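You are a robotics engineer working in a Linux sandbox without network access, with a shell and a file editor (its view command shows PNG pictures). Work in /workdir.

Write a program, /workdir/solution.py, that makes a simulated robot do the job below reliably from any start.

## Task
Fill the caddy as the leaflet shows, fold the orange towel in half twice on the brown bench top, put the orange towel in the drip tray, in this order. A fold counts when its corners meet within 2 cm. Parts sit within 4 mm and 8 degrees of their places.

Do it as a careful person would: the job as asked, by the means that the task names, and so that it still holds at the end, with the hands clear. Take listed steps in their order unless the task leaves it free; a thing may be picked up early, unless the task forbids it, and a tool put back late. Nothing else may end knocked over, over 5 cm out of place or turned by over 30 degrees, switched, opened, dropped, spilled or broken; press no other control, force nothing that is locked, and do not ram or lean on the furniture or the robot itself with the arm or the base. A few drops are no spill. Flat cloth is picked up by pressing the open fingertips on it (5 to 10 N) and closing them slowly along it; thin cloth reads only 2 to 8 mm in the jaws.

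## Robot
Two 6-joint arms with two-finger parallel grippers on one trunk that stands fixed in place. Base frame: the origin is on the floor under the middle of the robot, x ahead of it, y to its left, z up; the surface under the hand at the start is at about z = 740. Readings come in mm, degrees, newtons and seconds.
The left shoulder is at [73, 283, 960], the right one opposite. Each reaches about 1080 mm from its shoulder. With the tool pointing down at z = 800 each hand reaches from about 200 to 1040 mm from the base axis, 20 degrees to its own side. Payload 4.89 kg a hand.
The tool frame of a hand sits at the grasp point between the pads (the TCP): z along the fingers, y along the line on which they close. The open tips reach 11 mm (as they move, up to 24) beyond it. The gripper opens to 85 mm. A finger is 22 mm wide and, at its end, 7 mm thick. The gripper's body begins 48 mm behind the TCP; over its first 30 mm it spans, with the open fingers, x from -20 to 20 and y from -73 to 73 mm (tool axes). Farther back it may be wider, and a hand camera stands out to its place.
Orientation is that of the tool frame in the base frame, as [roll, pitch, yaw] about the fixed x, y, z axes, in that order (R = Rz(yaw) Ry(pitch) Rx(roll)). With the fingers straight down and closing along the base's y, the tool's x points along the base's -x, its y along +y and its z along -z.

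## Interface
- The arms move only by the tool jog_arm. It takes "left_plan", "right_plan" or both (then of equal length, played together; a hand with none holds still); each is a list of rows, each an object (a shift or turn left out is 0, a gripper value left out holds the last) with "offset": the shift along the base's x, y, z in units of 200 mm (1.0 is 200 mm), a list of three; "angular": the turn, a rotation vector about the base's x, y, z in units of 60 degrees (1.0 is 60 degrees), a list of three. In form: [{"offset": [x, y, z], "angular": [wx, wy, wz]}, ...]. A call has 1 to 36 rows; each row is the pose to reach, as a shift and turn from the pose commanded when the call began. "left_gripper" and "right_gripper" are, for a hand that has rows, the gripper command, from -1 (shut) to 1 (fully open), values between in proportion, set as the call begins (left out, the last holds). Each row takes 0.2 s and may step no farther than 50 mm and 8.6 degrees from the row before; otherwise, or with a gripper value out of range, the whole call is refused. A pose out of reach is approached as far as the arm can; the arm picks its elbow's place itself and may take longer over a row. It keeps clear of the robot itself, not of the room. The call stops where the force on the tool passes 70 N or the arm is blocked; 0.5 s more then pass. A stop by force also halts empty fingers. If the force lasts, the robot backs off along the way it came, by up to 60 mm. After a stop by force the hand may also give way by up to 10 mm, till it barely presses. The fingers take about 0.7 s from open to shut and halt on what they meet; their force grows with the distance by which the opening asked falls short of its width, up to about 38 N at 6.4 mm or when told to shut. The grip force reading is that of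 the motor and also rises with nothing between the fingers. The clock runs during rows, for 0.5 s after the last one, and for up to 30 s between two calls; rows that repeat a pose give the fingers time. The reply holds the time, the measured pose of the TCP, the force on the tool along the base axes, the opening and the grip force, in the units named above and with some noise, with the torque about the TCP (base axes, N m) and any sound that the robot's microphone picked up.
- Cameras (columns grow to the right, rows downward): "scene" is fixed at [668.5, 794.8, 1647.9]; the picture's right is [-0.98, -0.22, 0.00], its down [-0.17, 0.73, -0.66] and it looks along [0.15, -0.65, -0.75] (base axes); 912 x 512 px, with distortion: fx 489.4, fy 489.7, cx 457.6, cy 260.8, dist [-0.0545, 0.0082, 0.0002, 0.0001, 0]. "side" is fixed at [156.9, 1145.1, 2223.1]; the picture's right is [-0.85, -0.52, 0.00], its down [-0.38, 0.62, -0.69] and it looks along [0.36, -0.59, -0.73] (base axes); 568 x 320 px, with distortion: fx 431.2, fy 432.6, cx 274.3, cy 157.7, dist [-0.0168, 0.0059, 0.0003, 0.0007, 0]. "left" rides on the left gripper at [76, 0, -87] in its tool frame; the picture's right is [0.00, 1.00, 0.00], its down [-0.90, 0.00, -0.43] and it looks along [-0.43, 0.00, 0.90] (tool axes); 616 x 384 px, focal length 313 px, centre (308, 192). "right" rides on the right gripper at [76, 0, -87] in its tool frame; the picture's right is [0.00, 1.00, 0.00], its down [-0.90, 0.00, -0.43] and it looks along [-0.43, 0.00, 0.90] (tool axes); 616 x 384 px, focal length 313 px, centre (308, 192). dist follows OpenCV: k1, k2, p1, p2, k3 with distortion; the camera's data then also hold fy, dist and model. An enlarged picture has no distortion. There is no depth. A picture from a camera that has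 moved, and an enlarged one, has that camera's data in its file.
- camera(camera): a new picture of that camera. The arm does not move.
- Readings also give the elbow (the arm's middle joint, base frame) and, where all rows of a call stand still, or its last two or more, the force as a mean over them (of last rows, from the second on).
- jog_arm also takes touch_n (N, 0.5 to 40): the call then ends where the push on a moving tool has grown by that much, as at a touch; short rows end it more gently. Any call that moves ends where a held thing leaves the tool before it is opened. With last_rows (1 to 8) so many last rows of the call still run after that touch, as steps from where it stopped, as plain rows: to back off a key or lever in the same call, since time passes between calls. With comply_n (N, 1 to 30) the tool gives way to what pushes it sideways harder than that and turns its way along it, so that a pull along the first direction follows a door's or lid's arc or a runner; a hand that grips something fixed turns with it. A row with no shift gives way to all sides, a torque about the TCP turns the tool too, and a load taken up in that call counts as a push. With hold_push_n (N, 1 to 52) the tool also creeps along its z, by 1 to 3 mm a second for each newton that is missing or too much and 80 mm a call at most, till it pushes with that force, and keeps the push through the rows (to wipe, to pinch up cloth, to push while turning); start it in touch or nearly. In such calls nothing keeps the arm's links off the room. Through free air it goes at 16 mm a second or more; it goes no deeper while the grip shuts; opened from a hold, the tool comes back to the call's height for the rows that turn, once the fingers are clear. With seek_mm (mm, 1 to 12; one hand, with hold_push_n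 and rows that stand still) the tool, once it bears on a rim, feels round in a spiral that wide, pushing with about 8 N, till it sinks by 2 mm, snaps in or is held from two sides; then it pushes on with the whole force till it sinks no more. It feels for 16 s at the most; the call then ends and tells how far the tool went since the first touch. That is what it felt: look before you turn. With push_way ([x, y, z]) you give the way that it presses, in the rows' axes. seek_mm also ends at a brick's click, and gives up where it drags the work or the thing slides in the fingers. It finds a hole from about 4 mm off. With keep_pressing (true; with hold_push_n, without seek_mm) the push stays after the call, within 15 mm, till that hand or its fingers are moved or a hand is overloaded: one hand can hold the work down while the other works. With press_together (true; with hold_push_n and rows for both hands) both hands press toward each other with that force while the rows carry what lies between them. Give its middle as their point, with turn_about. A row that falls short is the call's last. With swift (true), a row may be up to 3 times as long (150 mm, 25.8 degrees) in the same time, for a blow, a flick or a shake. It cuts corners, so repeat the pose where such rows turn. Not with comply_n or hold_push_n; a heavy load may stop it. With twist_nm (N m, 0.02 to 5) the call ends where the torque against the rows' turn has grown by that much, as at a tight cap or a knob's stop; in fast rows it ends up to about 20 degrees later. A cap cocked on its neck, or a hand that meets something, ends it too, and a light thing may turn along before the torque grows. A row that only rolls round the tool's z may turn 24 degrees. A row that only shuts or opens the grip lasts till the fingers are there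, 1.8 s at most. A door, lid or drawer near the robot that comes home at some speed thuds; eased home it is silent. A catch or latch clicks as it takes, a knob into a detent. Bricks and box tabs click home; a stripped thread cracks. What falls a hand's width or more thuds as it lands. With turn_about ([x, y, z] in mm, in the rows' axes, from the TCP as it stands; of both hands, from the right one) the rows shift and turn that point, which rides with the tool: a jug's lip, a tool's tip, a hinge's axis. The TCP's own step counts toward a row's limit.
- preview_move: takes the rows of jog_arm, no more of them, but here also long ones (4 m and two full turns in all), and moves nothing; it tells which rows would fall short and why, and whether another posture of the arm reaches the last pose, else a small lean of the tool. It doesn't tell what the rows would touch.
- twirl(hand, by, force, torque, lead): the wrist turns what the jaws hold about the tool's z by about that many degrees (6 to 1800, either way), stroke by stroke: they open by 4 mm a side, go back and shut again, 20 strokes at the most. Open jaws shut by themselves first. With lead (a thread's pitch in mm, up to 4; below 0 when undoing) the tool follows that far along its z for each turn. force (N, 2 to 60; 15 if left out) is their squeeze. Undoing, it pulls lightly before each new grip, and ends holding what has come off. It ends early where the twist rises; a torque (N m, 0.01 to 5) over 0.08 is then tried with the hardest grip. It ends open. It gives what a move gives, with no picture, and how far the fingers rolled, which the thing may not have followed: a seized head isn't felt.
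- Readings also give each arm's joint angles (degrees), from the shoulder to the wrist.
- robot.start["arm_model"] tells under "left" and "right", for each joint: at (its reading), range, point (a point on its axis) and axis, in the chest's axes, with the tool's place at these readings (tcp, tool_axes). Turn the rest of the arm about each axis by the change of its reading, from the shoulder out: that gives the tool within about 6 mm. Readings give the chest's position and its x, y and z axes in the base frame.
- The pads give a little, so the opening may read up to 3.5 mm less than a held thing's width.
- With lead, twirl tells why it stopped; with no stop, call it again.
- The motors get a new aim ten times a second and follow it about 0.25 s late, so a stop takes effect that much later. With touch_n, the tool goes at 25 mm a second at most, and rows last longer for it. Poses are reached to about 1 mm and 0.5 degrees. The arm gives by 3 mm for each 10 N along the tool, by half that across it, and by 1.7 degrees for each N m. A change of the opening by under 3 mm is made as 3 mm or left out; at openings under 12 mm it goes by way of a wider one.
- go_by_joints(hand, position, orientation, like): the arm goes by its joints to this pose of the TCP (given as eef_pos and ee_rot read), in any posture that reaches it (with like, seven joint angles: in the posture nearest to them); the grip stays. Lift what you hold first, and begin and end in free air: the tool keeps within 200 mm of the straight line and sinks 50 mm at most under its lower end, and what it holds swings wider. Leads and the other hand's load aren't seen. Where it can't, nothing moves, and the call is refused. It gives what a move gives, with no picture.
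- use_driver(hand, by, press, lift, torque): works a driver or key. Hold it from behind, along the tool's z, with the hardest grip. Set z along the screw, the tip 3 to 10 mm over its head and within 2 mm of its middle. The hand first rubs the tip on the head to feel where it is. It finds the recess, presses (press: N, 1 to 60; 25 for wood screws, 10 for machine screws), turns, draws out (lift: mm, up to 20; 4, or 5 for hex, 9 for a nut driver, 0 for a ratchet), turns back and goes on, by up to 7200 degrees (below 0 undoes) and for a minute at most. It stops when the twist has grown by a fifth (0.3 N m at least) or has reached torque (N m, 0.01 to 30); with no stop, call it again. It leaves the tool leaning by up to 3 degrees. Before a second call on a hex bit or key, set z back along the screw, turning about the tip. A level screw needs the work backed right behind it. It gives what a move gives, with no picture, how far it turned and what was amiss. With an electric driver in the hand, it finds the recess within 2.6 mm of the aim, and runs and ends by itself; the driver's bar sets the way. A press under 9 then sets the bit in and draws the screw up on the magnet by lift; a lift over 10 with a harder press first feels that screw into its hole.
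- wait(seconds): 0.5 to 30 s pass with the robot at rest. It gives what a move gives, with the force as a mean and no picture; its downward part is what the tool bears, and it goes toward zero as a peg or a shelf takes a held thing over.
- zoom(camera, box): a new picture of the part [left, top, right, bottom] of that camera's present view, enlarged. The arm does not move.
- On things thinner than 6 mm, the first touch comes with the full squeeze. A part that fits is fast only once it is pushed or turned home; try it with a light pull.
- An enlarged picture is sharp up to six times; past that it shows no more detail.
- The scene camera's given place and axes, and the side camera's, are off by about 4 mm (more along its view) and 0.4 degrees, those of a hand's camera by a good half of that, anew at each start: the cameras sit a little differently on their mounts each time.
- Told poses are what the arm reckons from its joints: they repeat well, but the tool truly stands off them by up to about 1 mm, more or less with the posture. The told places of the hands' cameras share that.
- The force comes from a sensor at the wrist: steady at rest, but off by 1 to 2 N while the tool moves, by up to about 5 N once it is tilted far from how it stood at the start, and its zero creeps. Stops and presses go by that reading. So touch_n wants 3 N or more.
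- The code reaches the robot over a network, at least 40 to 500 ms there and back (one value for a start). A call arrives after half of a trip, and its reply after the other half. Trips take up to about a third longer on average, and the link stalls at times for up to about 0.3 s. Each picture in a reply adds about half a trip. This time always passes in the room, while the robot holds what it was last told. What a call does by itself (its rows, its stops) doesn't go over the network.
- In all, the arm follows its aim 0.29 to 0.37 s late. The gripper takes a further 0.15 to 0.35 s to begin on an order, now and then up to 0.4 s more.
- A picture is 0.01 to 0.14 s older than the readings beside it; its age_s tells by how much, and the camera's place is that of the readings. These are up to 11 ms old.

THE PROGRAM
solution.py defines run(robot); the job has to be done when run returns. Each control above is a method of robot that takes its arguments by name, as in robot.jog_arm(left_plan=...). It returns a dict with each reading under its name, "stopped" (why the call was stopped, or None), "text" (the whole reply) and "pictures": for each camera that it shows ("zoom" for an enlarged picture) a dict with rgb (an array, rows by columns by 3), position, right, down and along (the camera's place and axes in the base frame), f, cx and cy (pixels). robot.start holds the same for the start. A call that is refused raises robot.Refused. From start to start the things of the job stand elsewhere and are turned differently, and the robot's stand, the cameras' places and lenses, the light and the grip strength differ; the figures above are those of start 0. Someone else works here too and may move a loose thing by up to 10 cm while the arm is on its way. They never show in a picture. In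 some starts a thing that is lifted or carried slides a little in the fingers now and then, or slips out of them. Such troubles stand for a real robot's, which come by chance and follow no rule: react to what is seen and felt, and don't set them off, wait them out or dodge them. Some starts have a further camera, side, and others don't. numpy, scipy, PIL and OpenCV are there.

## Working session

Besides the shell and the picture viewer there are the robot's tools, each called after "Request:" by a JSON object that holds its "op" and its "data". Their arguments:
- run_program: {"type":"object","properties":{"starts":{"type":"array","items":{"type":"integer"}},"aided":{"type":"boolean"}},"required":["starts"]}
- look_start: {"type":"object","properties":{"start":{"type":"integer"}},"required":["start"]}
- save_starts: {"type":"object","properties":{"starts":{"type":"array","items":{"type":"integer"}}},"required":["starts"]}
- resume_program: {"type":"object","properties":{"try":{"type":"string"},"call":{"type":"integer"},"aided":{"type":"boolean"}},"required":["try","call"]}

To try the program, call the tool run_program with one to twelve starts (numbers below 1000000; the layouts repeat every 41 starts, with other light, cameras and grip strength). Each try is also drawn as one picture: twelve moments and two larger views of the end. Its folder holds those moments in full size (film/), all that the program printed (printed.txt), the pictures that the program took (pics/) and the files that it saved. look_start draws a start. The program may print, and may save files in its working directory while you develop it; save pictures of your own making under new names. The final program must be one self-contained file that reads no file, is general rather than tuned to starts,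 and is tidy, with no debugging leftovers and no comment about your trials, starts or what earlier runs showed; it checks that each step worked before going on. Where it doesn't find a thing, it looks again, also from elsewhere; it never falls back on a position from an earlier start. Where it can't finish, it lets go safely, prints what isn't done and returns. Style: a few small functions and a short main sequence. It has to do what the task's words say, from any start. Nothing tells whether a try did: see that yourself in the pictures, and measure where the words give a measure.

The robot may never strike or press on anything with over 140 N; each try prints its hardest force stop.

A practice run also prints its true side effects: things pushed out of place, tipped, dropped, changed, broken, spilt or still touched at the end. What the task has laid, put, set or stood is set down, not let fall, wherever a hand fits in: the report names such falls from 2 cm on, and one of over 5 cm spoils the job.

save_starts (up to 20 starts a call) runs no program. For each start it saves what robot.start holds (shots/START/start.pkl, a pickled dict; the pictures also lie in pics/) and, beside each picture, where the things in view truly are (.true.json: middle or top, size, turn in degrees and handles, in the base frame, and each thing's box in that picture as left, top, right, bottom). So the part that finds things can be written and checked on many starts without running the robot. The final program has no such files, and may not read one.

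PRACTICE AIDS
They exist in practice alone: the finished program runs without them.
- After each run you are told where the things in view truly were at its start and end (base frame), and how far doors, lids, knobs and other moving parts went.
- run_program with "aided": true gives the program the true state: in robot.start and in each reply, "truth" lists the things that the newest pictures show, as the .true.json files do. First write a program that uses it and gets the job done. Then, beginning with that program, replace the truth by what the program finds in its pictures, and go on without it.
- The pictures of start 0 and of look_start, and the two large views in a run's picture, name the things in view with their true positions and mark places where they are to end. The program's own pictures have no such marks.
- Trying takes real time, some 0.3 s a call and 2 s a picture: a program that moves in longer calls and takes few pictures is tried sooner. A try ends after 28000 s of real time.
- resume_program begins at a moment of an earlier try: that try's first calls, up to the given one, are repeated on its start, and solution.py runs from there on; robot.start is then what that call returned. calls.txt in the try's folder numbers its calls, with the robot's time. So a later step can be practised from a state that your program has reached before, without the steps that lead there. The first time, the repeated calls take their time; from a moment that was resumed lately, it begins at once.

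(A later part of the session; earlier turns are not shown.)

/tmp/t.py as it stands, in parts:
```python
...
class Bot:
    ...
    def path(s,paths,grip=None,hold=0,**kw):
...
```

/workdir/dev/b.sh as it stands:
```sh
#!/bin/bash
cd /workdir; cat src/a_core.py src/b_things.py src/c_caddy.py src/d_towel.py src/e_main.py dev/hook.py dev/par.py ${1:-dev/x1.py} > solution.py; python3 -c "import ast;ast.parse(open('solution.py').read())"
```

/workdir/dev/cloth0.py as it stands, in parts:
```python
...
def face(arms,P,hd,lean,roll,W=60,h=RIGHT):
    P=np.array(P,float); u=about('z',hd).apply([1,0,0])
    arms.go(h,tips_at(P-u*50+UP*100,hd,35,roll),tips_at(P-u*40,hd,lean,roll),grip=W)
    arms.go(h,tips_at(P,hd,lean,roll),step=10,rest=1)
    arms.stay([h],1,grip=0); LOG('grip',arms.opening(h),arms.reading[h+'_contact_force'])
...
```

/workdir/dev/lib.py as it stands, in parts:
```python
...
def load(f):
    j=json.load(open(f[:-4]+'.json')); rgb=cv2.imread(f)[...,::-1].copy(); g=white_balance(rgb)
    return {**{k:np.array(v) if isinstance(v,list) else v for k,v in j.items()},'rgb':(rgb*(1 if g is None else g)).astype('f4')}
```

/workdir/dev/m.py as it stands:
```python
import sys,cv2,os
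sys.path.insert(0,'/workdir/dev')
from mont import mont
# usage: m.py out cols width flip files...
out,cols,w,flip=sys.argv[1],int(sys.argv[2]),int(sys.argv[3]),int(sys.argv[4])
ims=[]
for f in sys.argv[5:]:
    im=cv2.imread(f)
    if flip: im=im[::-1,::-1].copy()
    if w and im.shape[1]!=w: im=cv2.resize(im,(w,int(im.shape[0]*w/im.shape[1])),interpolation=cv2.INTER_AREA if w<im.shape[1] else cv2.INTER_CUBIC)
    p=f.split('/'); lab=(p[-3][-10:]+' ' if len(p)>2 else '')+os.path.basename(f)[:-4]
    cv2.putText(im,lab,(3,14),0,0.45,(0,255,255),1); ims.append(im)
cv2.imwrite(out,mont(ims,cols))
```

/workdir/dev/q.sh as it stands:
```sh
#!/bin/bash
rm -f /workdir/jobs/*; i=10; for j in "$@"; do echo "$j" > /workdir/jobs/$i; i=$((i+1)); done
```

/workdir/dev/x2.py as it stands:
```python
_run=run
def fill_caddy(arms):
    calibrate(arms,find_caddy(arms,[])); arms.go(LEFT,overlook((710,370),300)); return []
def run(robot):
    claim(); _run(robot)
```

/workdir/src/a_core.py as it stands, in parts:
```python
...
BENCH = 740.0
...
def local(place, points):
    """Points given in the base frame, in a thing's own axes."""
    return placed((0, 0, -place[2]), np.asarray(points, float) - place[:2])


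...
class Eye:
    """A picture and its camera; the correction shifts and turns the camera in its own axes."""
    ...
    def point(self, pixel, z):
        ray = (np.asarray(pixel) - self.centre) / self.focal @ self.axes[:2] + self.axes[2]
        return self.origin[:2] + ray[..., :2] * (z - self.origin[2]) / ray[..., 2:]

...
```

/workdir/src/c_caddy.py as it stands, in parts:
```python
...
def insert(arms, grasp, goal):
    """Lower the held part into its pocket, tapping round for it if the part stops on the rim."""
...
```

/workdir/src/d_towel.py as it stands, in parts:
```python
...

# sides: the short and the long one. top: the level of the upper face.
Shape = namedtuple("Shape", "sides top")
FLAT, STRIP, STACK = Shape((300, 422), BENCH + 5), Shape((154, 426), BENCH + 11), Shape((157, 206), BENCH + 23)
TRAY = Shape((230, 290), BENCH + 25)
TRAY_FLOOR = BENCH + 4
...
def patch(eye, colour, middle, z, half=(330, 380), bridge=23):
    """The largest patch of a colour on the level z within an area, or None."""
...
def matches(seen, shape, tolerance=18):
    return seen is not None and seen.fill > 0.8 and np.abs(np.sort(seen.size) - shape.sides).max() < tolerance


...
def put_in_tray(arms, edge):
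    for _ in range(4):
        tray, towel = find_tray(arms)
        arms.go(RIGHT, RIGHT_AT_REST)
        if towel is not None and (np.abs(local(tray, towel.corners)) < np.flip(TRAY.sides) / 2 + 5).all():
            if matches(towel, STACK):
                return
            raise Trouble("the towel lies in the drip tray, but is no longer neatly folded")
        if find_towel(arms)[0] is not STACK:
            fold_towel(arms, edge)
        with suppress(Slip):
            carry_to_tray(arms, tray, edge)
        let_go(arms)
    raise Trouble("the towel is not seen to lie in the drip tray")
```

Request:
{"op": "run_program", "data": {"starts": [123,124,125,126,127,128,129,130,131,132,133,134], "aided": true}}

```text
start 123: the program ran to its end; ended at 297 s after 135 calls; force stops 0; side effects: none; picture: runs/097_start123/film.png
truly, at the start (base frame, mm): mains filter middle [948.0, 212.0, 767.0], turned -92.0 degrees; grease tub middle [856.0, 494.0, 759.0], turned -75.0 degrees; blanking cap middle [892.0, 255.0, 750.0], turned -63.0 degrees; door catch middle [957.0, 272.0, 754.0], turned -80.0 degrees; sealed bearing middle [873.0, 339.0, 747.0], turned -87.0 degrees; thermostat middle [926.0, 515.0, 755.0], turned -87.0 degrees; tape reel middle [983.0, 448.0, 748.0], turned -86.0 degrees; motor brush middle [933.0, 344.0, 754.0], turned -79.0 degrees; orange towel middle [805.0, -15.0, 744.0], its own corners [[671.0, -225.0, 743.0], [944.0, -225.0, 743.0], [953.0, 192.0, 743.0], [657.0, 194.0, 744.0]], 99% lying open; brown bench top top [960.0, 0.0, 740.0], turned -90.0 degrees; drip top [861.0, -369.0, 744.0], turned -89.0 degrees; spares caddy middle [710.0, 370.0, 748.0], turned -90.0 degrees; drip tray middle [861.0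, -369.0, 752.0], turned -89.0 degrees
truly, at the end (base frame, mm): mains filter middle [948.0, 212.0, 767.0], turned -92.0 degrees; grease tub middle [856.0, 494.0, 759.0], turned -75.0 degrees; blanking cap middle [892.0, 255.0, 750.0], turned -63.0 degrees; door catch middle [957.0, 272.0, 754.0], turned -80.0 degrees; sealed bearing middle [873.0, 339.0, 747.0], turned -87.0 degrees; thermostat middle [926.0, 515.0, 755.0], turned -87.0 degrees; tape reel middle [983.0, 448.0, 748.0], turned -86.0 degrees; motor brush middle [933.0, 344.0, 754.0], turned -79.0 degrees; orange towel middle [884.0, -376.0, 756.0], its own corners [[781.0, -445.0, 747.0], [776.0, -442.0, 752.0], [777.0, -432.0, 760.0], [796.0, -443.0, 766.0]], 27% lying open; brown bench top top [960.0, 0.0, 740.0], turned -90.0 degrees; drip top [861.0, -369.0, 744.0], turned -89.0 degrees; drip tray middle [861.0, -369.0, 752.0], turned -89.0 degrees; spares caddy middle [710.0, 370.0, 748.0], turned -90.0 degrees
The caddy is filled and the folded towel lies in the tray.

start 124: the program ran to its end; ended at 229 s after 111 calls; force stops 0; side effects: none; picture: runs/097_start124/film.png
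truly, at the start (base frame, mm): mains filter middle [962.0, 286.0, 767.0], turned -71.0 degrees; grease tub middle [833.0, 486.0, 759.0], turned -71.0 degrees; blanking cap middle [845.0, 256.0, 750.0], turned -83.0 degrees; door catch middle [908.0, 266.0, 754.0], turned -79.0 degrees; sealed bearing middle [844.0, 347.0, 747.0], turned -106.0 degrees; thermostat middle [976.0, 494.0, 755.0], turned -86.0 degrees; tape reel middle [942.0, 373.0, 748.0], turned -64.0 degrees; motor brush middle [856.0, 420.0, 754.0], turned -67.0 degrees; orange towel middle [805.0, -15.0, 744.0], its own corners [[671.0, -225.0, 743.0], [944.0, -225.0, 743.0], [953.0, 192.0, 743.0], [657.0, 194.0, 744.0]], 99% lying open; brown bench top top [960.0, 0.0, 740.0], turned -90.0 degrees; drip top [833.0, -435.0, 744.0], turned -81.0 degrees; drip tray middle [833.0, -435.0, 752.0], turned -81.0 degrees
truly, at the end (base frame, mm): mains filter middle [962.0, 286.0, 767.0], turned -71.0 degrees; grease tub middle [833.0, 486.0, 759.0], turned -71.0 degrees; blanking cap middle [845.0, 256.0, 750.0], turned -83.0 degrees; door catch middle [908.0, 266.0, 754.0], turned -79.0 degrees; sealed bearing middle [844.0, 347.0, 747.0], turned -106.0 degrees; thermostat middle [976.0, 494.0, 755.0], turned -86.0 degrees; tape reel middle [942.0, 373.0, 748.0], turned -64.0 degrees; motor brush middle [856.0, 420.0, 754.0], turned -67.0 degrees; orange towel middle [857.0, -439.0, 756.0], its own corners [[768.0, -519.0, 747.0], [758.0, -512.0, 752.0], [758.0, -512.0, 759.0], [772.0, -517.0, 766.0]], 26% lying open; brown bench top top [960.0, 0.0, 740.0], turned -90.0 degrees; drip top [833.0, -435.0, 744.0], turned -81.0 degrees; drip tray middle [833.0, -435.0, 752.0], turned -81.0 degrees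; spares caddy middle [710.0, 370.0, 748.0], turned -90.0 degrees; leaflet middle [1110.0, 180.0, 873.0], turned -85.0 degrees
The caddy is filled and the folded towel lies in the tray.

start 125: the program ran to its end; ended at 213 s after 103 calls; force stops 0; side effects: none; picture: runs/097_start125/film.png
truly, at the start (base frame, mm): mains filter middle [871.0, 218.0, 767.0], turned -57.0 degrees; grease tub middle [856.0, 482.0, 759.0], turned -77.0 degrees; blanking cap middle [942.0, 262.0, 750.0], turned -57.0 degrees; door catch middle [1003.0, 261.0, 754.0], turned -66.0 degrees; sealed bearing middle [852.0, 337.0, 747.0], turned -75.0 degrees; thermostat middle [1011.0, 439.0, 755.0], turned -83.0 degrees; tape reel middle [931.0, 340.0, 748.0], turned -81.0 degrees; motor brush middle [896.0, 409.0, 754.0], turned -99.0 degrees; orange towel middle [805.0, -15.0, 744.0], its own corners [[671.0, -225.0, 743.0], [944.0, -225.0, 743.0], [953.0, 192.0, 743.0], [657.0, 194.0, 744.0]], 99% lying open; brown bench top top [960.0, 0.0, 740.0], turned -90.0 degrees; drip top [850.0, -425.0, 744.0], turned -69.0 degrees; spares caddy middle [710.0, 370.0, 748.0], turned -90.0 degrees
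truly, at the end (base frame, mm): mains filter middle [871.0, 218.0, 767.0], turned -57.0 degrees; grease tub middle [856.0, 482.0, 759.0], turned -77.0 degrees; blanking cap middle [942.0, 262.0, 750.0], turned -57.0 degrees; door catch middle [1003.0, 261.0, 754.0], turned -66.0 degrees; sealed bearing middle [852.0, 337.0, 747.0], turned -75.0 degrees; thermostat middle [1011.0, 439.0, 755.0], turned -83.0 degrees; tape reel middle [931.0, 340.0, 748.0], turned -81.0 degrees; motor brush middle [896.0, 409.0, 754.0], turned -99.0 degrees; orange towel middle [884.0, -420.0, 759.0], its own corners [[796.0, -511.0, 748.0], [827.0, -512.0, 752.0], [809.0, -516.0, 760.0], [822.0, -513.0, 764.0]], 26% lying open; brown bench top top [960.0, 0.0, 740.0], turned -90.0 degrees; drip top [850.0, -425.0, 744.0], turned -69.0 degrees; drip tray middle [850.0, -425.0, 752.0], turned -69.0 degrees; spares caddy middle [710.0, 370.0, 748.0], turned -90.0 degrees
Not done: putting the towel in the drip tray and what follows (the drip tray was not found)

start 126: the program ran to its end; ended at 219 s after 108 calls; force stops 0; side effects: none; picture: runs/097_start126/film.png
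truly, at the start (base frame, mm): mains filter middle [1014.0, 225.0, 767.0], turned -74.0 degrees; grease tub middle [875.0, 498.0, 759.0], turned -72.0 degrees; blanking cap middle [872.0, 220.0, 750.0], turned -103.0 degrees; door catch middle [935.0, 240.0, 754.0], turned -97.0 degrees; sealed bearing middle [849.0, 332.0, 747.0], turned -89.0 degrees; thermostat middle [1054.0, 509.0, 755.0], turned -103.0 degrees; tape reel middle [951.0, 389.0, 748.0], turned -46.0 degrees; motor brush middle [843.0, 426.0, 754.0], turned -60.0 degrees; orange towel middle [805.0, -15.0, 744.0], its own corners [[671.0, -225.0, 743.0], [944.0, -225.0, 743.0], [953.0, 192.0, 743.0], [657.0, 194.0, 744.0]], 99% lying open; brown bench top top [960.0, 0.0, 740.0], turned -90.0 degrees; drip top [890.0, -392.0, 744.0], turned -112.0 degrees; spares caddy middle [710.0, 370.0, 748.0], turned -90.0 degrees
truly, at the end (base frame, mm): mains filter middle [1014.0, 225.0, 767.0], turned -74.0 degrees; grease tub middle [875.0, 498.0, 759.0], turned -72.0 degrees; blanking cap middle [872.0, 220.0, 750.0], turned -103.0 degrees; door catch middle [935.0, 240.0, 754.0], turned -97.0 degrees; sealed bearing middle [849.0, 332.0, 747.0], turned -89.0 degrees; thermostat middle [1054.0, 509.0, 755.0], turned -103.0 degrees; tape reel middle [951.0, 389.0, 748.0], turned -46.0 degrees; motor brush middle [843.0, 426.0, 754.0], turned -60.0 degrees; orange towel middle [910.0, -411.0, 756.0], its own corners [[789.0, -433.0, 747.0], [785.0, -426.0, 752.0], [789.0, -422.0, 760.0], [803.0, -437.0, 765.0]], 27% lying open; brown bench top top [960.0, 0.0, 740.0], turned -90.0 degrees; drip top [890.0, -392.0, 744.0], turned -112.0 degrees; spares caddy middle [710.0, 370.0, 748.0], turned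 -90.0 degrees; drip tray middle [890.0, -392.0, 752.0], turned -112.0 degrees
The caddy is filled and the folded towel lies in the tray.

start 127: the program ran to its end; ended at 217 s after 97 calls; force stops 0; side effects: none; picture: runs/097_start127/film.png
truly, at the start (base frame, mm): mains filter middle [936.0, 238.0, 767.0], turned -91.0 degrees; grease tub middle [863.0, 482.0, 759.0], turned -101.0 degrees; blanking cap middle [866.0, 254.0, 750.0], turned -61.0 degrees; door catch middle [966.0, 295.0, 754.0], turned -83.0 degrees; sealed bearing middle [841.0, 338.0, 747.0], turned -80.0 degrees; thermostat middle [924.0, 496.0, 755.0], turned -91.0 degrees; tape reel middle [945.0, 387.0, 748.0], turned -63.0 degrees; motor brush middle [873.0, 420.0, 754.0], turned -85.0 degrees; orange towel middle [805.0, -15.0, 744.0], its own corners [[671.0, -225.0, 743.0], [945.0, -224.0, 743.0], [953.0, 193.0, 743.0], [657.0, 195.0, 744.0]], 99% lying open; brown bench top top [960.0, 0.0, 740.0], turned -90.0 degrees; drip top [890.0, -400.0, 744.0], turned -64.0 degrees; spares caddy middle [710.0, 370.0, 748.0], turned -90.0 degrees
truly, at the end (base frame, mm): mains filter middle [936.0, 238.0, 767.0], turned -91.0 degrees; grease tub middle [863.0, 482.0, 759.0], turned -101.0 degrees; blanking cap middle [866.0, 254.0, 750.0], turned -61.0 degrees; door catch middle [966.0, 295.0, 754.0], turned -83.0 degrees; sealed bearing middle [841.0, 338.0, 747.0], turned -80.0 degrees; thermostat middle [924.0, 496.0, 755.0], turned -91.0 degrees; tape reel middle [945.0, 387.0, 748.0], turned -63.0 degrees; motor brush middle [873.0, 420.0, 754.0], turned -85.0 degrees; orange towel middle [918.0, -392.0, 756.0], its own corners [[848.0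, -492.0, 747.0], [842.0, -489.0, 753.0], [846.0, -490.0, 759.0], [862.0, -493.0, 766.0]], 27% lying open; brown bench top top [960.0, 0.0, 740.0], turned -90.0 degrees; drip top [890.0, -400.0, 744.0], turned -64.0 degrees; spares caddy middle [710.0, 370.0, 748.0], turned -90.0 degrees; drip tray middle [890.0, -400.0, 752.0], turned -64.0 degrees
The caddy is filled and the folded towel lies in the tray.

start 128: the program ran to its end; ended at 247 s after 116 calls; force stops 0; side effects: none; picture: runs/097_start128/film.png
truly, at the start (base frame, mm): mains filter middle [983.0, 272.0, 767.0], turned -94.0 degrees; grease tub middle [861.0, 507.0, 759.0], turned -48.0 degrees; blanking cap middle [860.0, 266.0, 750.0], turned -93.0 degrees; door catch middle [922.0, 270.0, 754.0], turned -82.0 degrees; sealed bearing middle [847.0, 341.0, 747.0], turned -90.0 degrees; thermostat middle [1039.0, 511.0, 755.0], turned -98.0 degrees; tape reel middle [966.0, 465.0, 748.0], turned -58.0 degrees; motor brush middle [848.0, 437.0, 754.0], turned -63.0 degrees; orange towel middle [805.0, -15.0, 744.0], its own corners [[671.0, -225.0, 743.0], [944.0, -225.0, 743.0], [953.0, 192.0, 743.0], [657.0, 194.0, 744.0]], 99% lying open; brown bench top top [960.0, 0.0, 740.0], turned -90.0 degrees; drip top [795.0, -433.0, 744.0], turned -85.0 degrees; spares caddy middle [710.0, 370.0, 748.0], turned -90.0 degrees; drip tray middle [795.0, -433.0, 752.0], turned -85.0 degrees
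truly, at the end (base frame, mm): mains filter middle [983.0, 272.0, 767.0], turned -94.0 degrees; grease tub middle [861.0, 507.0, 759.0], turned -48.0 degrees; blanking cap middle [860.0, 266.0, 750.0], turned -93.0 degrees; door catch middle [922.0, 270.0, 754.0], turned -82.0 degrees; sealed bearing middle [847.0, 341.0, 747.0], turned -90.0 degrees; thermostat middle [1039.0, 511.0, 755.0], turned -98.0 degrees; tape reel middle [966.0, 465.0, 748.0], turned -58.0 degrees; motor brush middle [848.0, 437.0, 754.0], turned -63.0 degrees; orange towel middle [830.0, -434.0, 759.0], its own corners [[719.0, -491.0, 750.0], [748.0, -504.0, 751.0], [732.0, -504.0, 761.0], [743.0, -509.0, 764.0]], 26% lying open; brown bench top top [960.0, 0.0, 740.0], turned -90.0 degrees; drip top [795.0, -433.0, 744.0], turned -85.0 degrees; drip tray middle [795.0, -433.0, 752.0], turned -85.0 degrees; spares caddy middle [710.0, 370.0, 748.0], turned -90.0 degrees; leaflet middle [1137.0, 195.0, 873.0], turned -89.0 degrees
Not done: putting the towel in the drip tray and what follows (the drip tray was not found)

start 129: the program ran to its end; ended at 239 s after 103 calls; force stops 0; side effects: none; picture: runs/097_start129/film.png
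truly, at the start (base frame, mm): mains filter middle [953.0, 240.0, 767.0], turned -86.0 degrees; grease tub middle [858.0, 524.0, 759.0], turned -100.0 degrees; blanking cap middle [855.0, 265.0, 750.0], turned -56.0 degrees; door catch middle [961.0, 319.0, 754.0], turned -106.0 degrees; sealed bearing middle [844.0, 357.0, 747.0], turned -83.0 degrees; thermostat middle [937.0, 534.0, 755.0], turned -95.0 degrees; tape reel middle [919.0, 437.0, 748.0], turned -85.0 degrees; motor brush middle [897.0, 368.0, 754.0], turned -87.0 degrees; orange towel middle [805.0, -15.0, 744.0], its own corners [[671.0, -225.0, 743.0], [944.0, -225.0, 743.0], [953.0, 192.0, 743.0], [657.0, 194.0, 744.0]], 99% lying open; brown bench top top [960.0, 0.0, 740.0], turned -90.0 degrees; drip top [768.0, -381.0, 744.0], turned -96.0 degrees; spares caddy middle [710.0, 370.0, 748.0], turned -90.0 degrees; drip tray middle [768.0, -381.0, 752.0], turned -96.0 degrees
truly, at the end (base frame, mm): mains filter middle [953.0, 240.0, 767.0], turned -86.0 degrees; grease tub middle [858.0, 524.0, 759.0], turned -100.0 degrees; blanking cap middle [855.0, 265.0, 750.0], turned -56.0 degrees; door catch middle [961.0, 319.0, 754.0], turned -106.0 degrees; sealed bearing middle [844.0, 357.0, 747.0], turned -83.0 degrees; thermostat middle [937.0, 534.0, 755.0], turned -95.0 degrees; tape reel middle [919.0, 437.0, 748.0], turned -85.0 degrees; motor brush middle [897.0, 368.0, 754.0], turned -87.0 degrees; orange towel middle [803.0, -392.0, 757.0], its own corners [[693.0, -445.0, 747.0], [690.0, -440.0, 753.0], [690.0, -436.0, 759.0], [703.0, -448.0, 765.0]], 26% lying open; brown bench top top [960.0, 0.0, 740.0], turned -90.0 degrees; drip top [768.0, -381.0, 744.0], turned -96.0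 degrees; drip tray middle [768.0, -381.0, 752.0], turned -96.0 degrees; spares caddy middle [710.0, 370.0, 748.0], turned -90.0 degrees; leaflet middle [1103.0, 301.0, 873.0], turned -93.0 degrees
Not done: putting the towel in the drip tray and what follows (the drip tray was not found)

start 130: the program ran to its end; ended at 271 s after 131 calls; force stops 0; side effects: none; picture: runs/097_start130/film.png
truly, at the start (base frame, mm): mains filter middle [905.0, 233.0, 767.0], turned -71.0 degrees; grease tub middle [854.0, 529.0, 759.0], turned -89.0 degrees; blanking cap middle [845.0, 227.0, 750.0], turned -70.0 degrees; door catch middle [953.0, 292.0, 754.0], turned -86.0 degrees; sealed bearing middle [847.0, 354.0, 747.0], turned -82.0 degrees; thermostat middle [998.0, 525.0, 755.0], turned -108.0 degrees; tape reel middle [930.0, 427.0, 748.0], turned -77.0 degrees; motor brush middle [854.0, 428.0, 754.0], turned -88.0 degrees; orange towel middle [805.0, -15.0, 744.0], its own corners [[671.0, -225.0, 743.0], [944.0, -225.0, 743.0], [953.0, 192.0, 743.0], [657.0, 194.0, 744.0]], 99% lying open; brown bench top top [960.0, 0.0, 740.0], turned -90.0 degrees; drip top [836.0, -435.0, 744.0], turned -82.0 degrees; spares caddy middle [710.0, 370.0, 748.0], turned -90.0 degrees
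truly, at the end (base frame, mm): mains filter middle [905.0, 233.0, 767.0], turned -71.0 degrees; grease tub middle [854.0, 529.0, 759.0], turned -89.0 degrees; blanking cap middle [845.0, 227.0, 750.0], turned -70.0 degrees; door catch middle [953.0, 292.0, 754.0], turned -86.0 degrees; sealed bearing middle [847.0, 354.0, 747.0], turned -82.0 degrees; thermostat middle [998.0, 525.0, 755.0], turned -108.0 degrees; tape reel middle [930.0, 427.0, 748.0], turned -77.0 degrees; motor brush middle [854.0, 428.0, 754.0], turned -88.0 degrees; orange towel middle [864.0, -442.0, 756.0], its own corners [[771.0, -519.0, 747.0], [767.0, -517.0, 752.0], [765.0, -516.0, 759.0], [780.0, -521.0, 765.0]], 26% lying open; brown bench top top [960.0, 0.0, 740.0], turned -90.0 degrees; drip top [836.0, -435.0, 744.0], turned -82.0 degrees; drip tray middle [836.0, -435.0, 752.0], turned -82.0 degrees; spares caddy middle [710.0, 370.0, 748.0], turned -90.0 degrees
The caddy is filled and the folded towel lies in the tray.

start 131: the program ran to its end; ended at 215 s after 93 calls; force stops 0; side effects: none; picture: runs/097_start131/film.png
truly, at the start (base frame, mm): mains filter middle [976.0, 219.0, 767.0], turned -106.0 degrees; grease tub middle [868.0, 522.0, 759.0], turned -56.0 degrees; blanking cap middle [878.0, 275.0, 750.0], turned -87.0 degrees; door catch middle [932.0, 298.0, 754.0], turned -79.0 degrees; sealed bearing middle [854.0, 355.0, 747.0], turned -85.0 degrees; thermostat middle [1024.0, 514.0, 755.0], turned -110.0 degrees; tape reel middle [934.0, 428.0, 748.0], turned -99.0 degrees; motor brush middle [852.0, 450.0, 754.0], turned -103.0 degrees; orange towel middle [805.0, -15.0, 744.0], its own corners [[671.0, -225.0, 743.0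], [944.0, -225.0, 743.0], [953.0, 192.0, 743.0], [657.0, 194.0, 744.0]], 99% lying open; brown bench top top [960.0, 0.0, 740.0], turned -90.0 degrees; drip top [796.0, -415.0, 744.0], turned -97.0 degrees; spares caddy middle [710.0, 370.0, 748.0], turned -90.0 degrees; drip tray middle [796.0, -415.0, 752.0], turned -97.0 degrees
truly, at the end (base frame, mm): mains filter middle [976.0, 219.0, 767.0], turned -106.0 degrees; grease tub middle [868.0, 522.0, 759.0], turned -56.0 degrees; blanking cap middle [878.0, 275.0, 750.0], turned -87.0 degrees; door catch middle [932.0, 298.0, 754.0], turned -79.0 degrees; sealed bearing middle [854.0, 355.0, 747.0], turned -85.0 degrees; thermostat middle [1024.0, 514.0, 755.0], turned -110.0 degrees; tape reel middle [934.0, 428.0, 748.0], turned -99.0 degrees; motor brush middle [852.0, 450.0, 754.0], turned -103.0 degrees; orange towel middle [820.0, -429.0, 756.0], its own corners [[711.0, -486.0, 747.0], [704.0, -477.0, 752.0], [707.0, -471.0, 759.0], [723.0, -484.0, 766.0]], 27% lying open; brown bench top top [960.0, 0.0, 740.0], turned -90.0 degrees; drip top [796.0, -415.0, 744.0], turned -97.0 degrees; drip tray middle [796.0, -415.0, 752.0], turned -97.0 degrees; spares caddy middle [710.0, 370.0, 748.0], turned -90.0 degrees; leaflet middle [1134.0, 189.0, 873.0], turned -99.0 degrees
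The caddy is filled and the folded towel lies in the tray.

start 132: the program ran to its end; ended at 321 s after 140 calls; force stops 0; side effects: none; picture: runs/097_start132/film.png
truly, at the start (base frame, mm): mains filter middle [967.0, 231.0, 767.0], turned -54.0 degrees; grease tub middle [878.0, 500.0, 759.0], turned -78.0 degrees; blanking cap middle [834.0, 275.0, 750.0], turned -88.0 degrees; door catch middle [921.0, 303.0, 754.0], turned -110.0 degrees; sealed bearing middle [857.0, 334.0, 747.0], turned -85.0 degrees; thermostat middle [954.0, 514.0, 755.0], turned -97.0 degrees; tape reel middle [948.0, 385.0, 748.0], turned -107.0 degrees; motor brush middle [835.0, 411.0, 754.0], turned -71.0 degrees; orange towel middle [805.0, -15.0, 744.0], its own corners [[671.0, -225.0, 743.0], [945.0, -224.0, 743.0], [953.0, 193.0, 743.0], [657.0, 195.0, 744.0]], 99% lying open; brown bench top top [960.0, 0.0, 740.0], turned -90.0 degrees; drip top [821.0, -397.0, 744.0], turned -79.0 degrees; spares caddy middle [710.0, 370.0, 748.0], turned -90.0 degrees
truly, at the end (base frame, mm): mains filter middle [967.0, 231.0, 767.0], turned -54.0 degrees; grease tub middle [878.0, 500.0, 759.0], turned -78.0 degrees; blanking cap middle [834.0, 275.0, 750.0], turned -88.0 degrees; door catch middle [921.0, 303.0, 754.0], turned -110.0 degrees; sealed bearing middle [857.0, 334.0, 747.0], turned -85.0 degrees; thermostat middle [954.0, 514.0, 755.0], turned -97.0 degrees; tape reel middle [948.0, 385.0, 748.0], turned -107.0 degrees; motor brush middle [835.0, 411.0, 754.0], turned -71.0 degrees; orange towel middle [849.0, -398.0, 757.0], its own corners [[759.0, -479.0, 747.0], [757.0, -479.0, 753.0], [755.0, -476.0, 759.0], [771.0, -480.0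, 766.0]], 26% lying open; brown bench top top [960.0, 0.0, 740.0], turned -90.0 degrees; drip top [821.0, -397.0, 744.0], turned -79.0 degrees; drip tray middle [821.0, -397.0, 752.0], turned -79.0 degrees; spares caddy middle [710.0, 370.0, 748.0], turned -90.0 degrees
The caddy is filled and the folded towel lies in the tray.

start 133: the program ran to its end; ended at 227 s after 93 calls; force stops 0; side effects: none; picture: runs/097_start133/film.png
truly, at the start (base frame, mm): mains filter middle [848.0, 215.0, 767.0], turned -83.0 degrees; grease tub middle [836.0, 541.0, 759.0], turned -84.0 degrees; blanking cap middle [841.0, 268.0, 750.0], turned -47.0 degrees; door catch middle [930.0, 289.0, 754.0], turned -72.0 degrees; sealed bearing middle [862.0, 356.0, 747.0], turned -80.0 degrees; thermostat middle [1025.0, 510.0, 755.0], turned -77.0 degrees; tape reel middle [936.0, 386.0, 748.0], turned -85.0 degrees; motor brush middle [866.0, 446.0, 754.0], turned -81.0 degrees; orange towel middle [805.0, -15.0, 744.0], its own corners [[671.0, -225.0, 743.0], [944.0, -225.0, 743.0], [953.0, 192.0, 743.0], [657.0, 194.0, 744.0]], 99% lying open; brown bench top top [960.0, 0.0, 740.0], turned -90.0 degrees; drip top [780.0, -415.0, 744.0], turned -104.0 degrees; spares caddy middle [710.0, 370.0, 748.0], turned -90.0 degrees
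truly, at the end (base frame, mm): mains filter middle [848.0, 215.0, 767.0], turned -83.0 degrees; grease tub middle [836.0, 541.0, 759.0], turned -84.0 degrees; blanking cap middle [841.0, 268.0, 750.0], turned -47.0 degrees; door catch middle [930.0, 289.0, 754.0], turned -72.0 degrees; sealed bearing middle [862.0, 356.0, 747.0], turned -80.0 degrees; thermostat middle [1025.0, 510.0, 755.0], turned -77.0 degrees; tape reel middle [936.0, 386.0, 748.0], turned -85.0 degrees; motor brush middle [866.0, 446.0, 754.0], turned -81.0 degrees; orange towel middle [805.0, -429.0, 756.0], its own corners [[689.0, -469.0, 747.0], [684.0, -461.0, 752.0], [689.0, -458.0, 759.0], [702.0, -472.0, 766.0]], 27% lying open; brown bench top top [960.0, 0.0, 740.0], turned -90.0 degrees; drip top [780.0, -415.0, 744.0], turned -104.0 degrees; drip tray middle [780.0, -415.0, 752.0], turned -104.0 degrees; spares caddy middle [710.0, 370.0, 748.0], turned -90.0 degrees; leaflet middle [1127.0, 250.0, 873.0], turned -78.0 degrees
The caddy is filled and the folded towel lies in the tray.

start 134: the program ran to its end; ended at 302 s after 141 calls; force stops 0; side effects: none; picture: runs/097_start134/film.png
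truly, at the start (base frame, mm): mains filter middle [926.0, 250.0, 767.0], turned -71.0 degrees; grease tub middle [873.0, 541.0, 759.0], turned -91.0 degrees; blanking cap middle [852.0, 268.0, 750.0], turned -107.0 degrees; door catch middle [996.0, 236.0, 754.0], turned -105.0 degrees; sealed bearing middle [837.0, 348.0, 747.0], turned -96.0 degrees; thermostat middle [930.0, 487.0, 755.0], turned -86.0 degrees; tape reel middle [984.0, 371.0, 748.0], turned -74.0 degrees; motor brush middle [873.0, 468.0, 754.0], turned -57.0 degrees; orange towel middle [805.0, -15.0, 744.0], its own corners [[671.0, -225.0, 743.0], [944.0, -225.0, 743.0], [953.0, 192.0, 743.0], [657.0, 194.0, 744.0]], 99% lying open; brown bench top top [960.0, 0.0, 740.0], turned -90.0 degrees; drip top [857.0, -420.0, 744.0], turned -76.0 degrees; spares caddy middle [710.0, 370.0, 748.0], turned -90.0 degrees; drip tray middle [857.0, -420.0, 752.0], turned -76.0 degrees
truly, at the end (base frame, mm): mains filter middle [926.0, 250.0, 767.0], turned -71.0 degrees; grease tub middle [873.0, 541.0, 759.0], turned -91.0 degrees; blanking cap middle [852.0, 268.0, 750.0], turned -107.0 degrees; door catch middle [996.0, 236.0, 754.0], turned -105.0 degrees; sealed bearing middle [837.0, 348.0, 747.0], turned -96.0 degrees; thermostat middle [930.0, 487.0, 755.0], turned -86.0 degrees; tape reel middle [984.0, 371.0, 748.0], turned -74.0 degrees; motor brush middle [873.0, 468.0, 754.0], turned -57.0 degrees; orange towel middle [889.0, -421.0, 756.0], its own corners [[802.0, -504.0, 747.0], [801.0, -505.0, 753.0], [799.0, -506.0, 759.0], [816.0, -509.0, 766.0]], 26% lying open; brown bench top top [960.0, 0.0, 740.0], turned -90.0 degrees; drip top [857.0, -420.0, 744.0], turned -76.0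 degrees; drip tray middle [857.0, -420.0, 752.0], turned -76.0 degrees; spares caddy middle [710.0, 370.0, 748.0], turned -90.0 degrees
Not done: putting the towel in the drip tray and what follows (the drip tray was not found)
```

```bash
cd /workdir && python3 dev/ts.py 097 | sed 's/;lay=([^ ]*//; s/;skew=1.5//' | cut -c1-260; ls runs/097_start125/pics | tail -8; ls runs/097_start129/pics | tail -8
```

```text
097_start123 v='CS' g8.8/4.5 {! first_fold the fingers did not get a clean pinch of the towel} g8.3/4.5 {! first_fold the fingers did not get a clean pinch of the towel} g3.5/4.5 F1 1,-4 -2,-1 e g5.6 | F2 0,3 -10,10 -3,3 (14) e e g9.6 | TR -5,3 -4,13 15,2 (22)
097_start124 v='S' g4.3/4.3 F1 2,-1 1,-2 e e g5.0 | F2 -4,6 -14,11 -9,3 (18) e e e g10.1 | TR -9,9 -9,9 4,1 (15) top782
097_start125 v='CS' g4.0/5.1 F1 2,-9 2,-9 e g5.1 | F2 4,2 -14,5 -2,4 (18) e e g8.7 | TR 29,-12 10,-9 24,-11 (31) top785 {! find_tray the drip tray was not found} Not done: putting the towel in the drip tray and what follows (the drip tray was not found)
097_start126 v='CS' g4.3/4.0 F1 7,-5 -1,-5 e g4.7 | F2 0,3 -9,8 1,1 (12) e e e g9.7 | TR -6,5 -4,10 14,2 (21) top782
097_start127 v='C' g4.4/4.4 F1 0,-1 -2,0 e g5.6 | F2 -3,5 -10,7 -9,1 (12) e e g9.6 | TR -4,5 -1,3 12,-7 (20) top773
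097_start128 v='CS' g5.9/6.7 F1 -4,-3 -2,-3 e g5.3 | F2 1,1 -16,4 -7,-1 (17) e e e g8.7 | TR 28,-15 12,-14 23,-20 (32) top786 {! find_tray the drip tray was not found} Not done: putting the towel in the drip tray and what follows (the drip tray was not found)
097_start129 v='C' g4.3/4.3 F1 0,-1 -2,-2 e g5.5 | F2 -2,4 -11,9 -4,3 (14) e e g9.6 | TR -3,5 -4,9 10,-2 (18) top784 {! find_tray the drip tray was not found} Not done: putting the towel in the drip tray and what follows (the drip tray was not found)
097_start130 v='S' g6.5/9.6 {! first_fold the fingers did not get a clean pinch of the towel} g4.4/4.4 F1 4,-7 -3,-5 e g5.7 | F2 1,0 -10,4 -1,-2 (12) e e e g9.9 | TR -4,3 -6,4 9,-3 (16) top780
097_start131 v='C' g4.4/4.4 F1 -1,0 -4,-2 e g5.7 | F2 -2,5 -10,9 -1,2 (13) e e g10.1 | TR -8,8 -6,14 12,3 (21) top779
097_start132 v='S' g6.5/9.7 {! first_fold the fingers did not get a clean pinch of the towel} g4.7/9.4 {! first_fold the fingers did not get a clean pinch of the towel} g4.3/4.3 F1 3,-7 -3,-5 e e g5.8 | F2 1,1 -9,7 0,1 (12) e e g9.7 | TR -2,0 -3,4 12,-3 (16) t
097_start133 v='C' g4.4/4.8 F1 -1,0 -2,0 e g5.5 | F2 -2,5 -9,7 -6,1 (11) e e g9.9 | TR -7,7 -3,11 13,0 (21) top776
097_start134 v='S' g4.4/9.2 {! first_fold the fingers did not get a clean pinch of the towel} g4.8/8.4 {! first_fold the fingers did not get a clean pinch of the towel} g4.4/4.4 F1 3,-6 -2,-4 e g5.2 | F2 0,1 -13,4 -1,-2 (14) e e g9.2 | TR -1,-1 -3,-1 12,-8 (17
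123_right.json
123_right.png
125_right.json
125_right.png
127_right.json
127_right.png
129_right.json
129_right.png
123_right.json
123_right.png
126_right.json
126_right.png
128_right.json
128_right.png
130_right.json
130_right.png
```

```bash
cd /workdir && ls runs/097_start134/pics | grep png | tail -6; python3 dev/m.py v/a.png 3 520 0 $(ls runs/097_start134/pics/*.png | tail -4 | head -2) $(ls runs/097_start129/pics/*.png | tail -4 | head -1) $(ls runs/097_start128/pics/*.png | tail -4 | head -1) $(ls runs/097_start125/pics/*.png | tail -4 | head -1) $(ls runs/097_start132/pics/*.png | tail -1); cat dev/lib.py
```

```text
163_right.png
165_right.png
167_right.png
169_right.png
171_right.png
173_right.png
import glob,cv2,numpy as np,json,os
exec(open('/workdir/src/a_core.py').read()+open('/workdir/src/b_things.py').read()+open('/workdir/src/c_caddy.py').read())
def load(f):
    j=json.load(open(f[:-4]+'.json')); rgb=cv2.imread(f)[...,::-1].copy(); g=white_balance(rgb)
    return {**{k:np.array(v) if isinstance(v,list) else v for k,v in j.items()},'rgb':(rgb*(1 if g is None else g)).astype('f4')}
```

View /workdir/v/a.png

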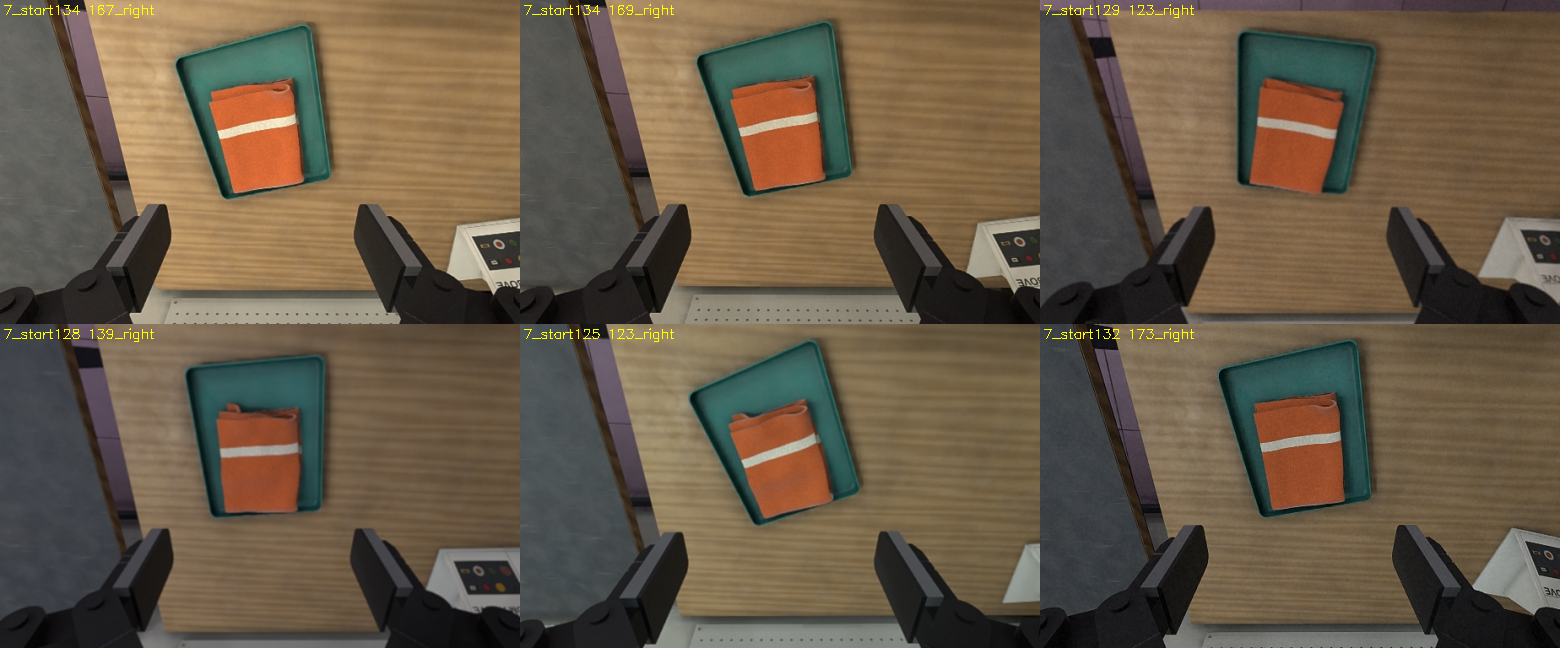

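```bash
cd /workdir && python3 - <<'E'
s=open('src/d_towel.py').read()
s=s.replace('''# sides: the short and the long one. top: the level of the upper face.
Shape = namedtuple("Shape", "sides top")''','''# sides: the short and the long one. top: the level of the upper face. fill: least share of its box in its colour.
Shape = namedtuple("Shape", "sides top fill", defaults=[0.8])''')
s=s.replace('TRAY = Shape((230, 290), BENCH + 25)','TRAY = Shape((230, 290), BENCH + 25, 0.3)')
s=s.replace('''    return seen is not None and seen.fill > 0.8 and np.abs(np.sort(seen.size) - shape.sides).max() < tolerance''','''    return seen is not None and seen.fill > shape.fill and np.abs(np.sort(seen.size) - shape.sides).max() < tolerance''')
open('src/d_towel.py','w').write(s)
E
cat > dev/t_tray.py <<'E'
import sys; sys.path.insert(0,'dev')
from lib import *
exec(open('/workdir/src/d_towel.py').read())
for d in sorted(glob.glob('runs/097_*')+glob.glob('runs/094_*')):
    f=sorted(glob.glob(d+'/pics/*_right.png'))[-1]; e=Eye(load(f))
    mid=e.point((308,110),765); t=patch(e,green,mid,TRAY.top); w=patch(e,orange,t.place[:2],STACK.top,(200,180))
    print(d[5:],matches(t,TRAY,10),t.place.round(),t.size.round(),round(t.fill,2),w.size.round(),np.abs(local(t.place,w.corners)).max(0).round())
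E
python3 dev/t_tray.py; dev/b.sh dev/x2.py; dev/q.sh "skew=0.1" "skew=0.7" "skew=0.1" "skew=0.7" "skew=0.1" "skew=0.7" "skew=0.1" "skew=0.7" "skew=0.1" "skew=0.7" "skew=0.1" "skew=0.7"
```

```text
094_start14 True [ 769. -428.   -5.] [284. 229.] 0.95 [205. 148.] [127.  78.]
094_start15 True [ 811. -413.    2.] [289. 230.] 0.98 [211. 148.] [129.  80.]
094_start16 True [ 821. -405.  -17.] [290. 230.] 0.98 [210. 151.] [132.  87.]
094_start17 True [ 876. -384.  -13.] [290. 230.] 0.98 [209. 149.] [132.  86.]
094_start18 True [ 883. -406.  -30.] [290. 230.] 0.98 [206. 152.] [129.  77.]
094_start19 True [ 809. -420.   18.] [288. 229.] 0.98 [207. 151.] [129.  89.]
094_start20 True [ 832. -381.   -1.] [287. 228.] 0.98 [206. 149.] [127.  80.]
094_start21 True [ 841. -395.   -8.] [291. 231.] 0.98 [206. 150.] [129.  81.]
094_start22 True [ 790. -432.  -17.] [291. 231.] 0.97 [206. 151.] [132.  80.]
094_start23 True [ 824. -432.  -14.] [287. 228.] 0.98 [206. 148.] [127.  87.]
097_start123 True [ 859. -371.    1.] [289. 229.] 0.98 [213. 149.] [128.  83.]
097_start124 True [ 833. -434.    9.] [290. 231.] 0.98 [208. 150.] [128.  88.]
097_start125 True [ 850. -425.   21.] [290. 231.] 0.49 [214. 153.] [142.  90.]
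097_start126 True [ 890. -392.  -22.] [291. 230.] 0.98 [216. 150.] [131.  85.]
097_start127 True [ 889. -401.   26.] [290. 230.] 0.98 [210. 152.] [136.  91.]
097_start128 True [ 796. -433.    5.] [288. 228.] 0.49 [210. 151.] [141.  82.]
097_start129 True [ 772. -382.   -6.] [285. 226.] 0.48 [209. 150.] [148.  87.]
097_start130 True [ 836. -437.    8.] [292. 232.] 0.98 [211. 151.] [131.  90.]
097_start131 True [ 793. -417.   -7.] [286. 228.] 0.98 [210. 150.] [127.  85.]
097_start132 True [ 819. -397.   11.] [290. 230.] 0.99 [209. 148.] [136.  85.]
097_start133 True [ 780. -416.  -14.] [291. 231.] 0.96 [212. 151.] [131.  84.]
097_start134 True [ 855. -420.   13.] [289. 229.] 0.48 [209. 150.] [138.  88.]
```

```bash
cd /workdir && sed -i 's|np.flip(TRAY.sides) / 2 + 5).all()|np.flip(TRAY.sides) / 2 + 10).all()|' src/d_towel.py && dev/b.sh dev/x2.py
```

```text
(no output)
```

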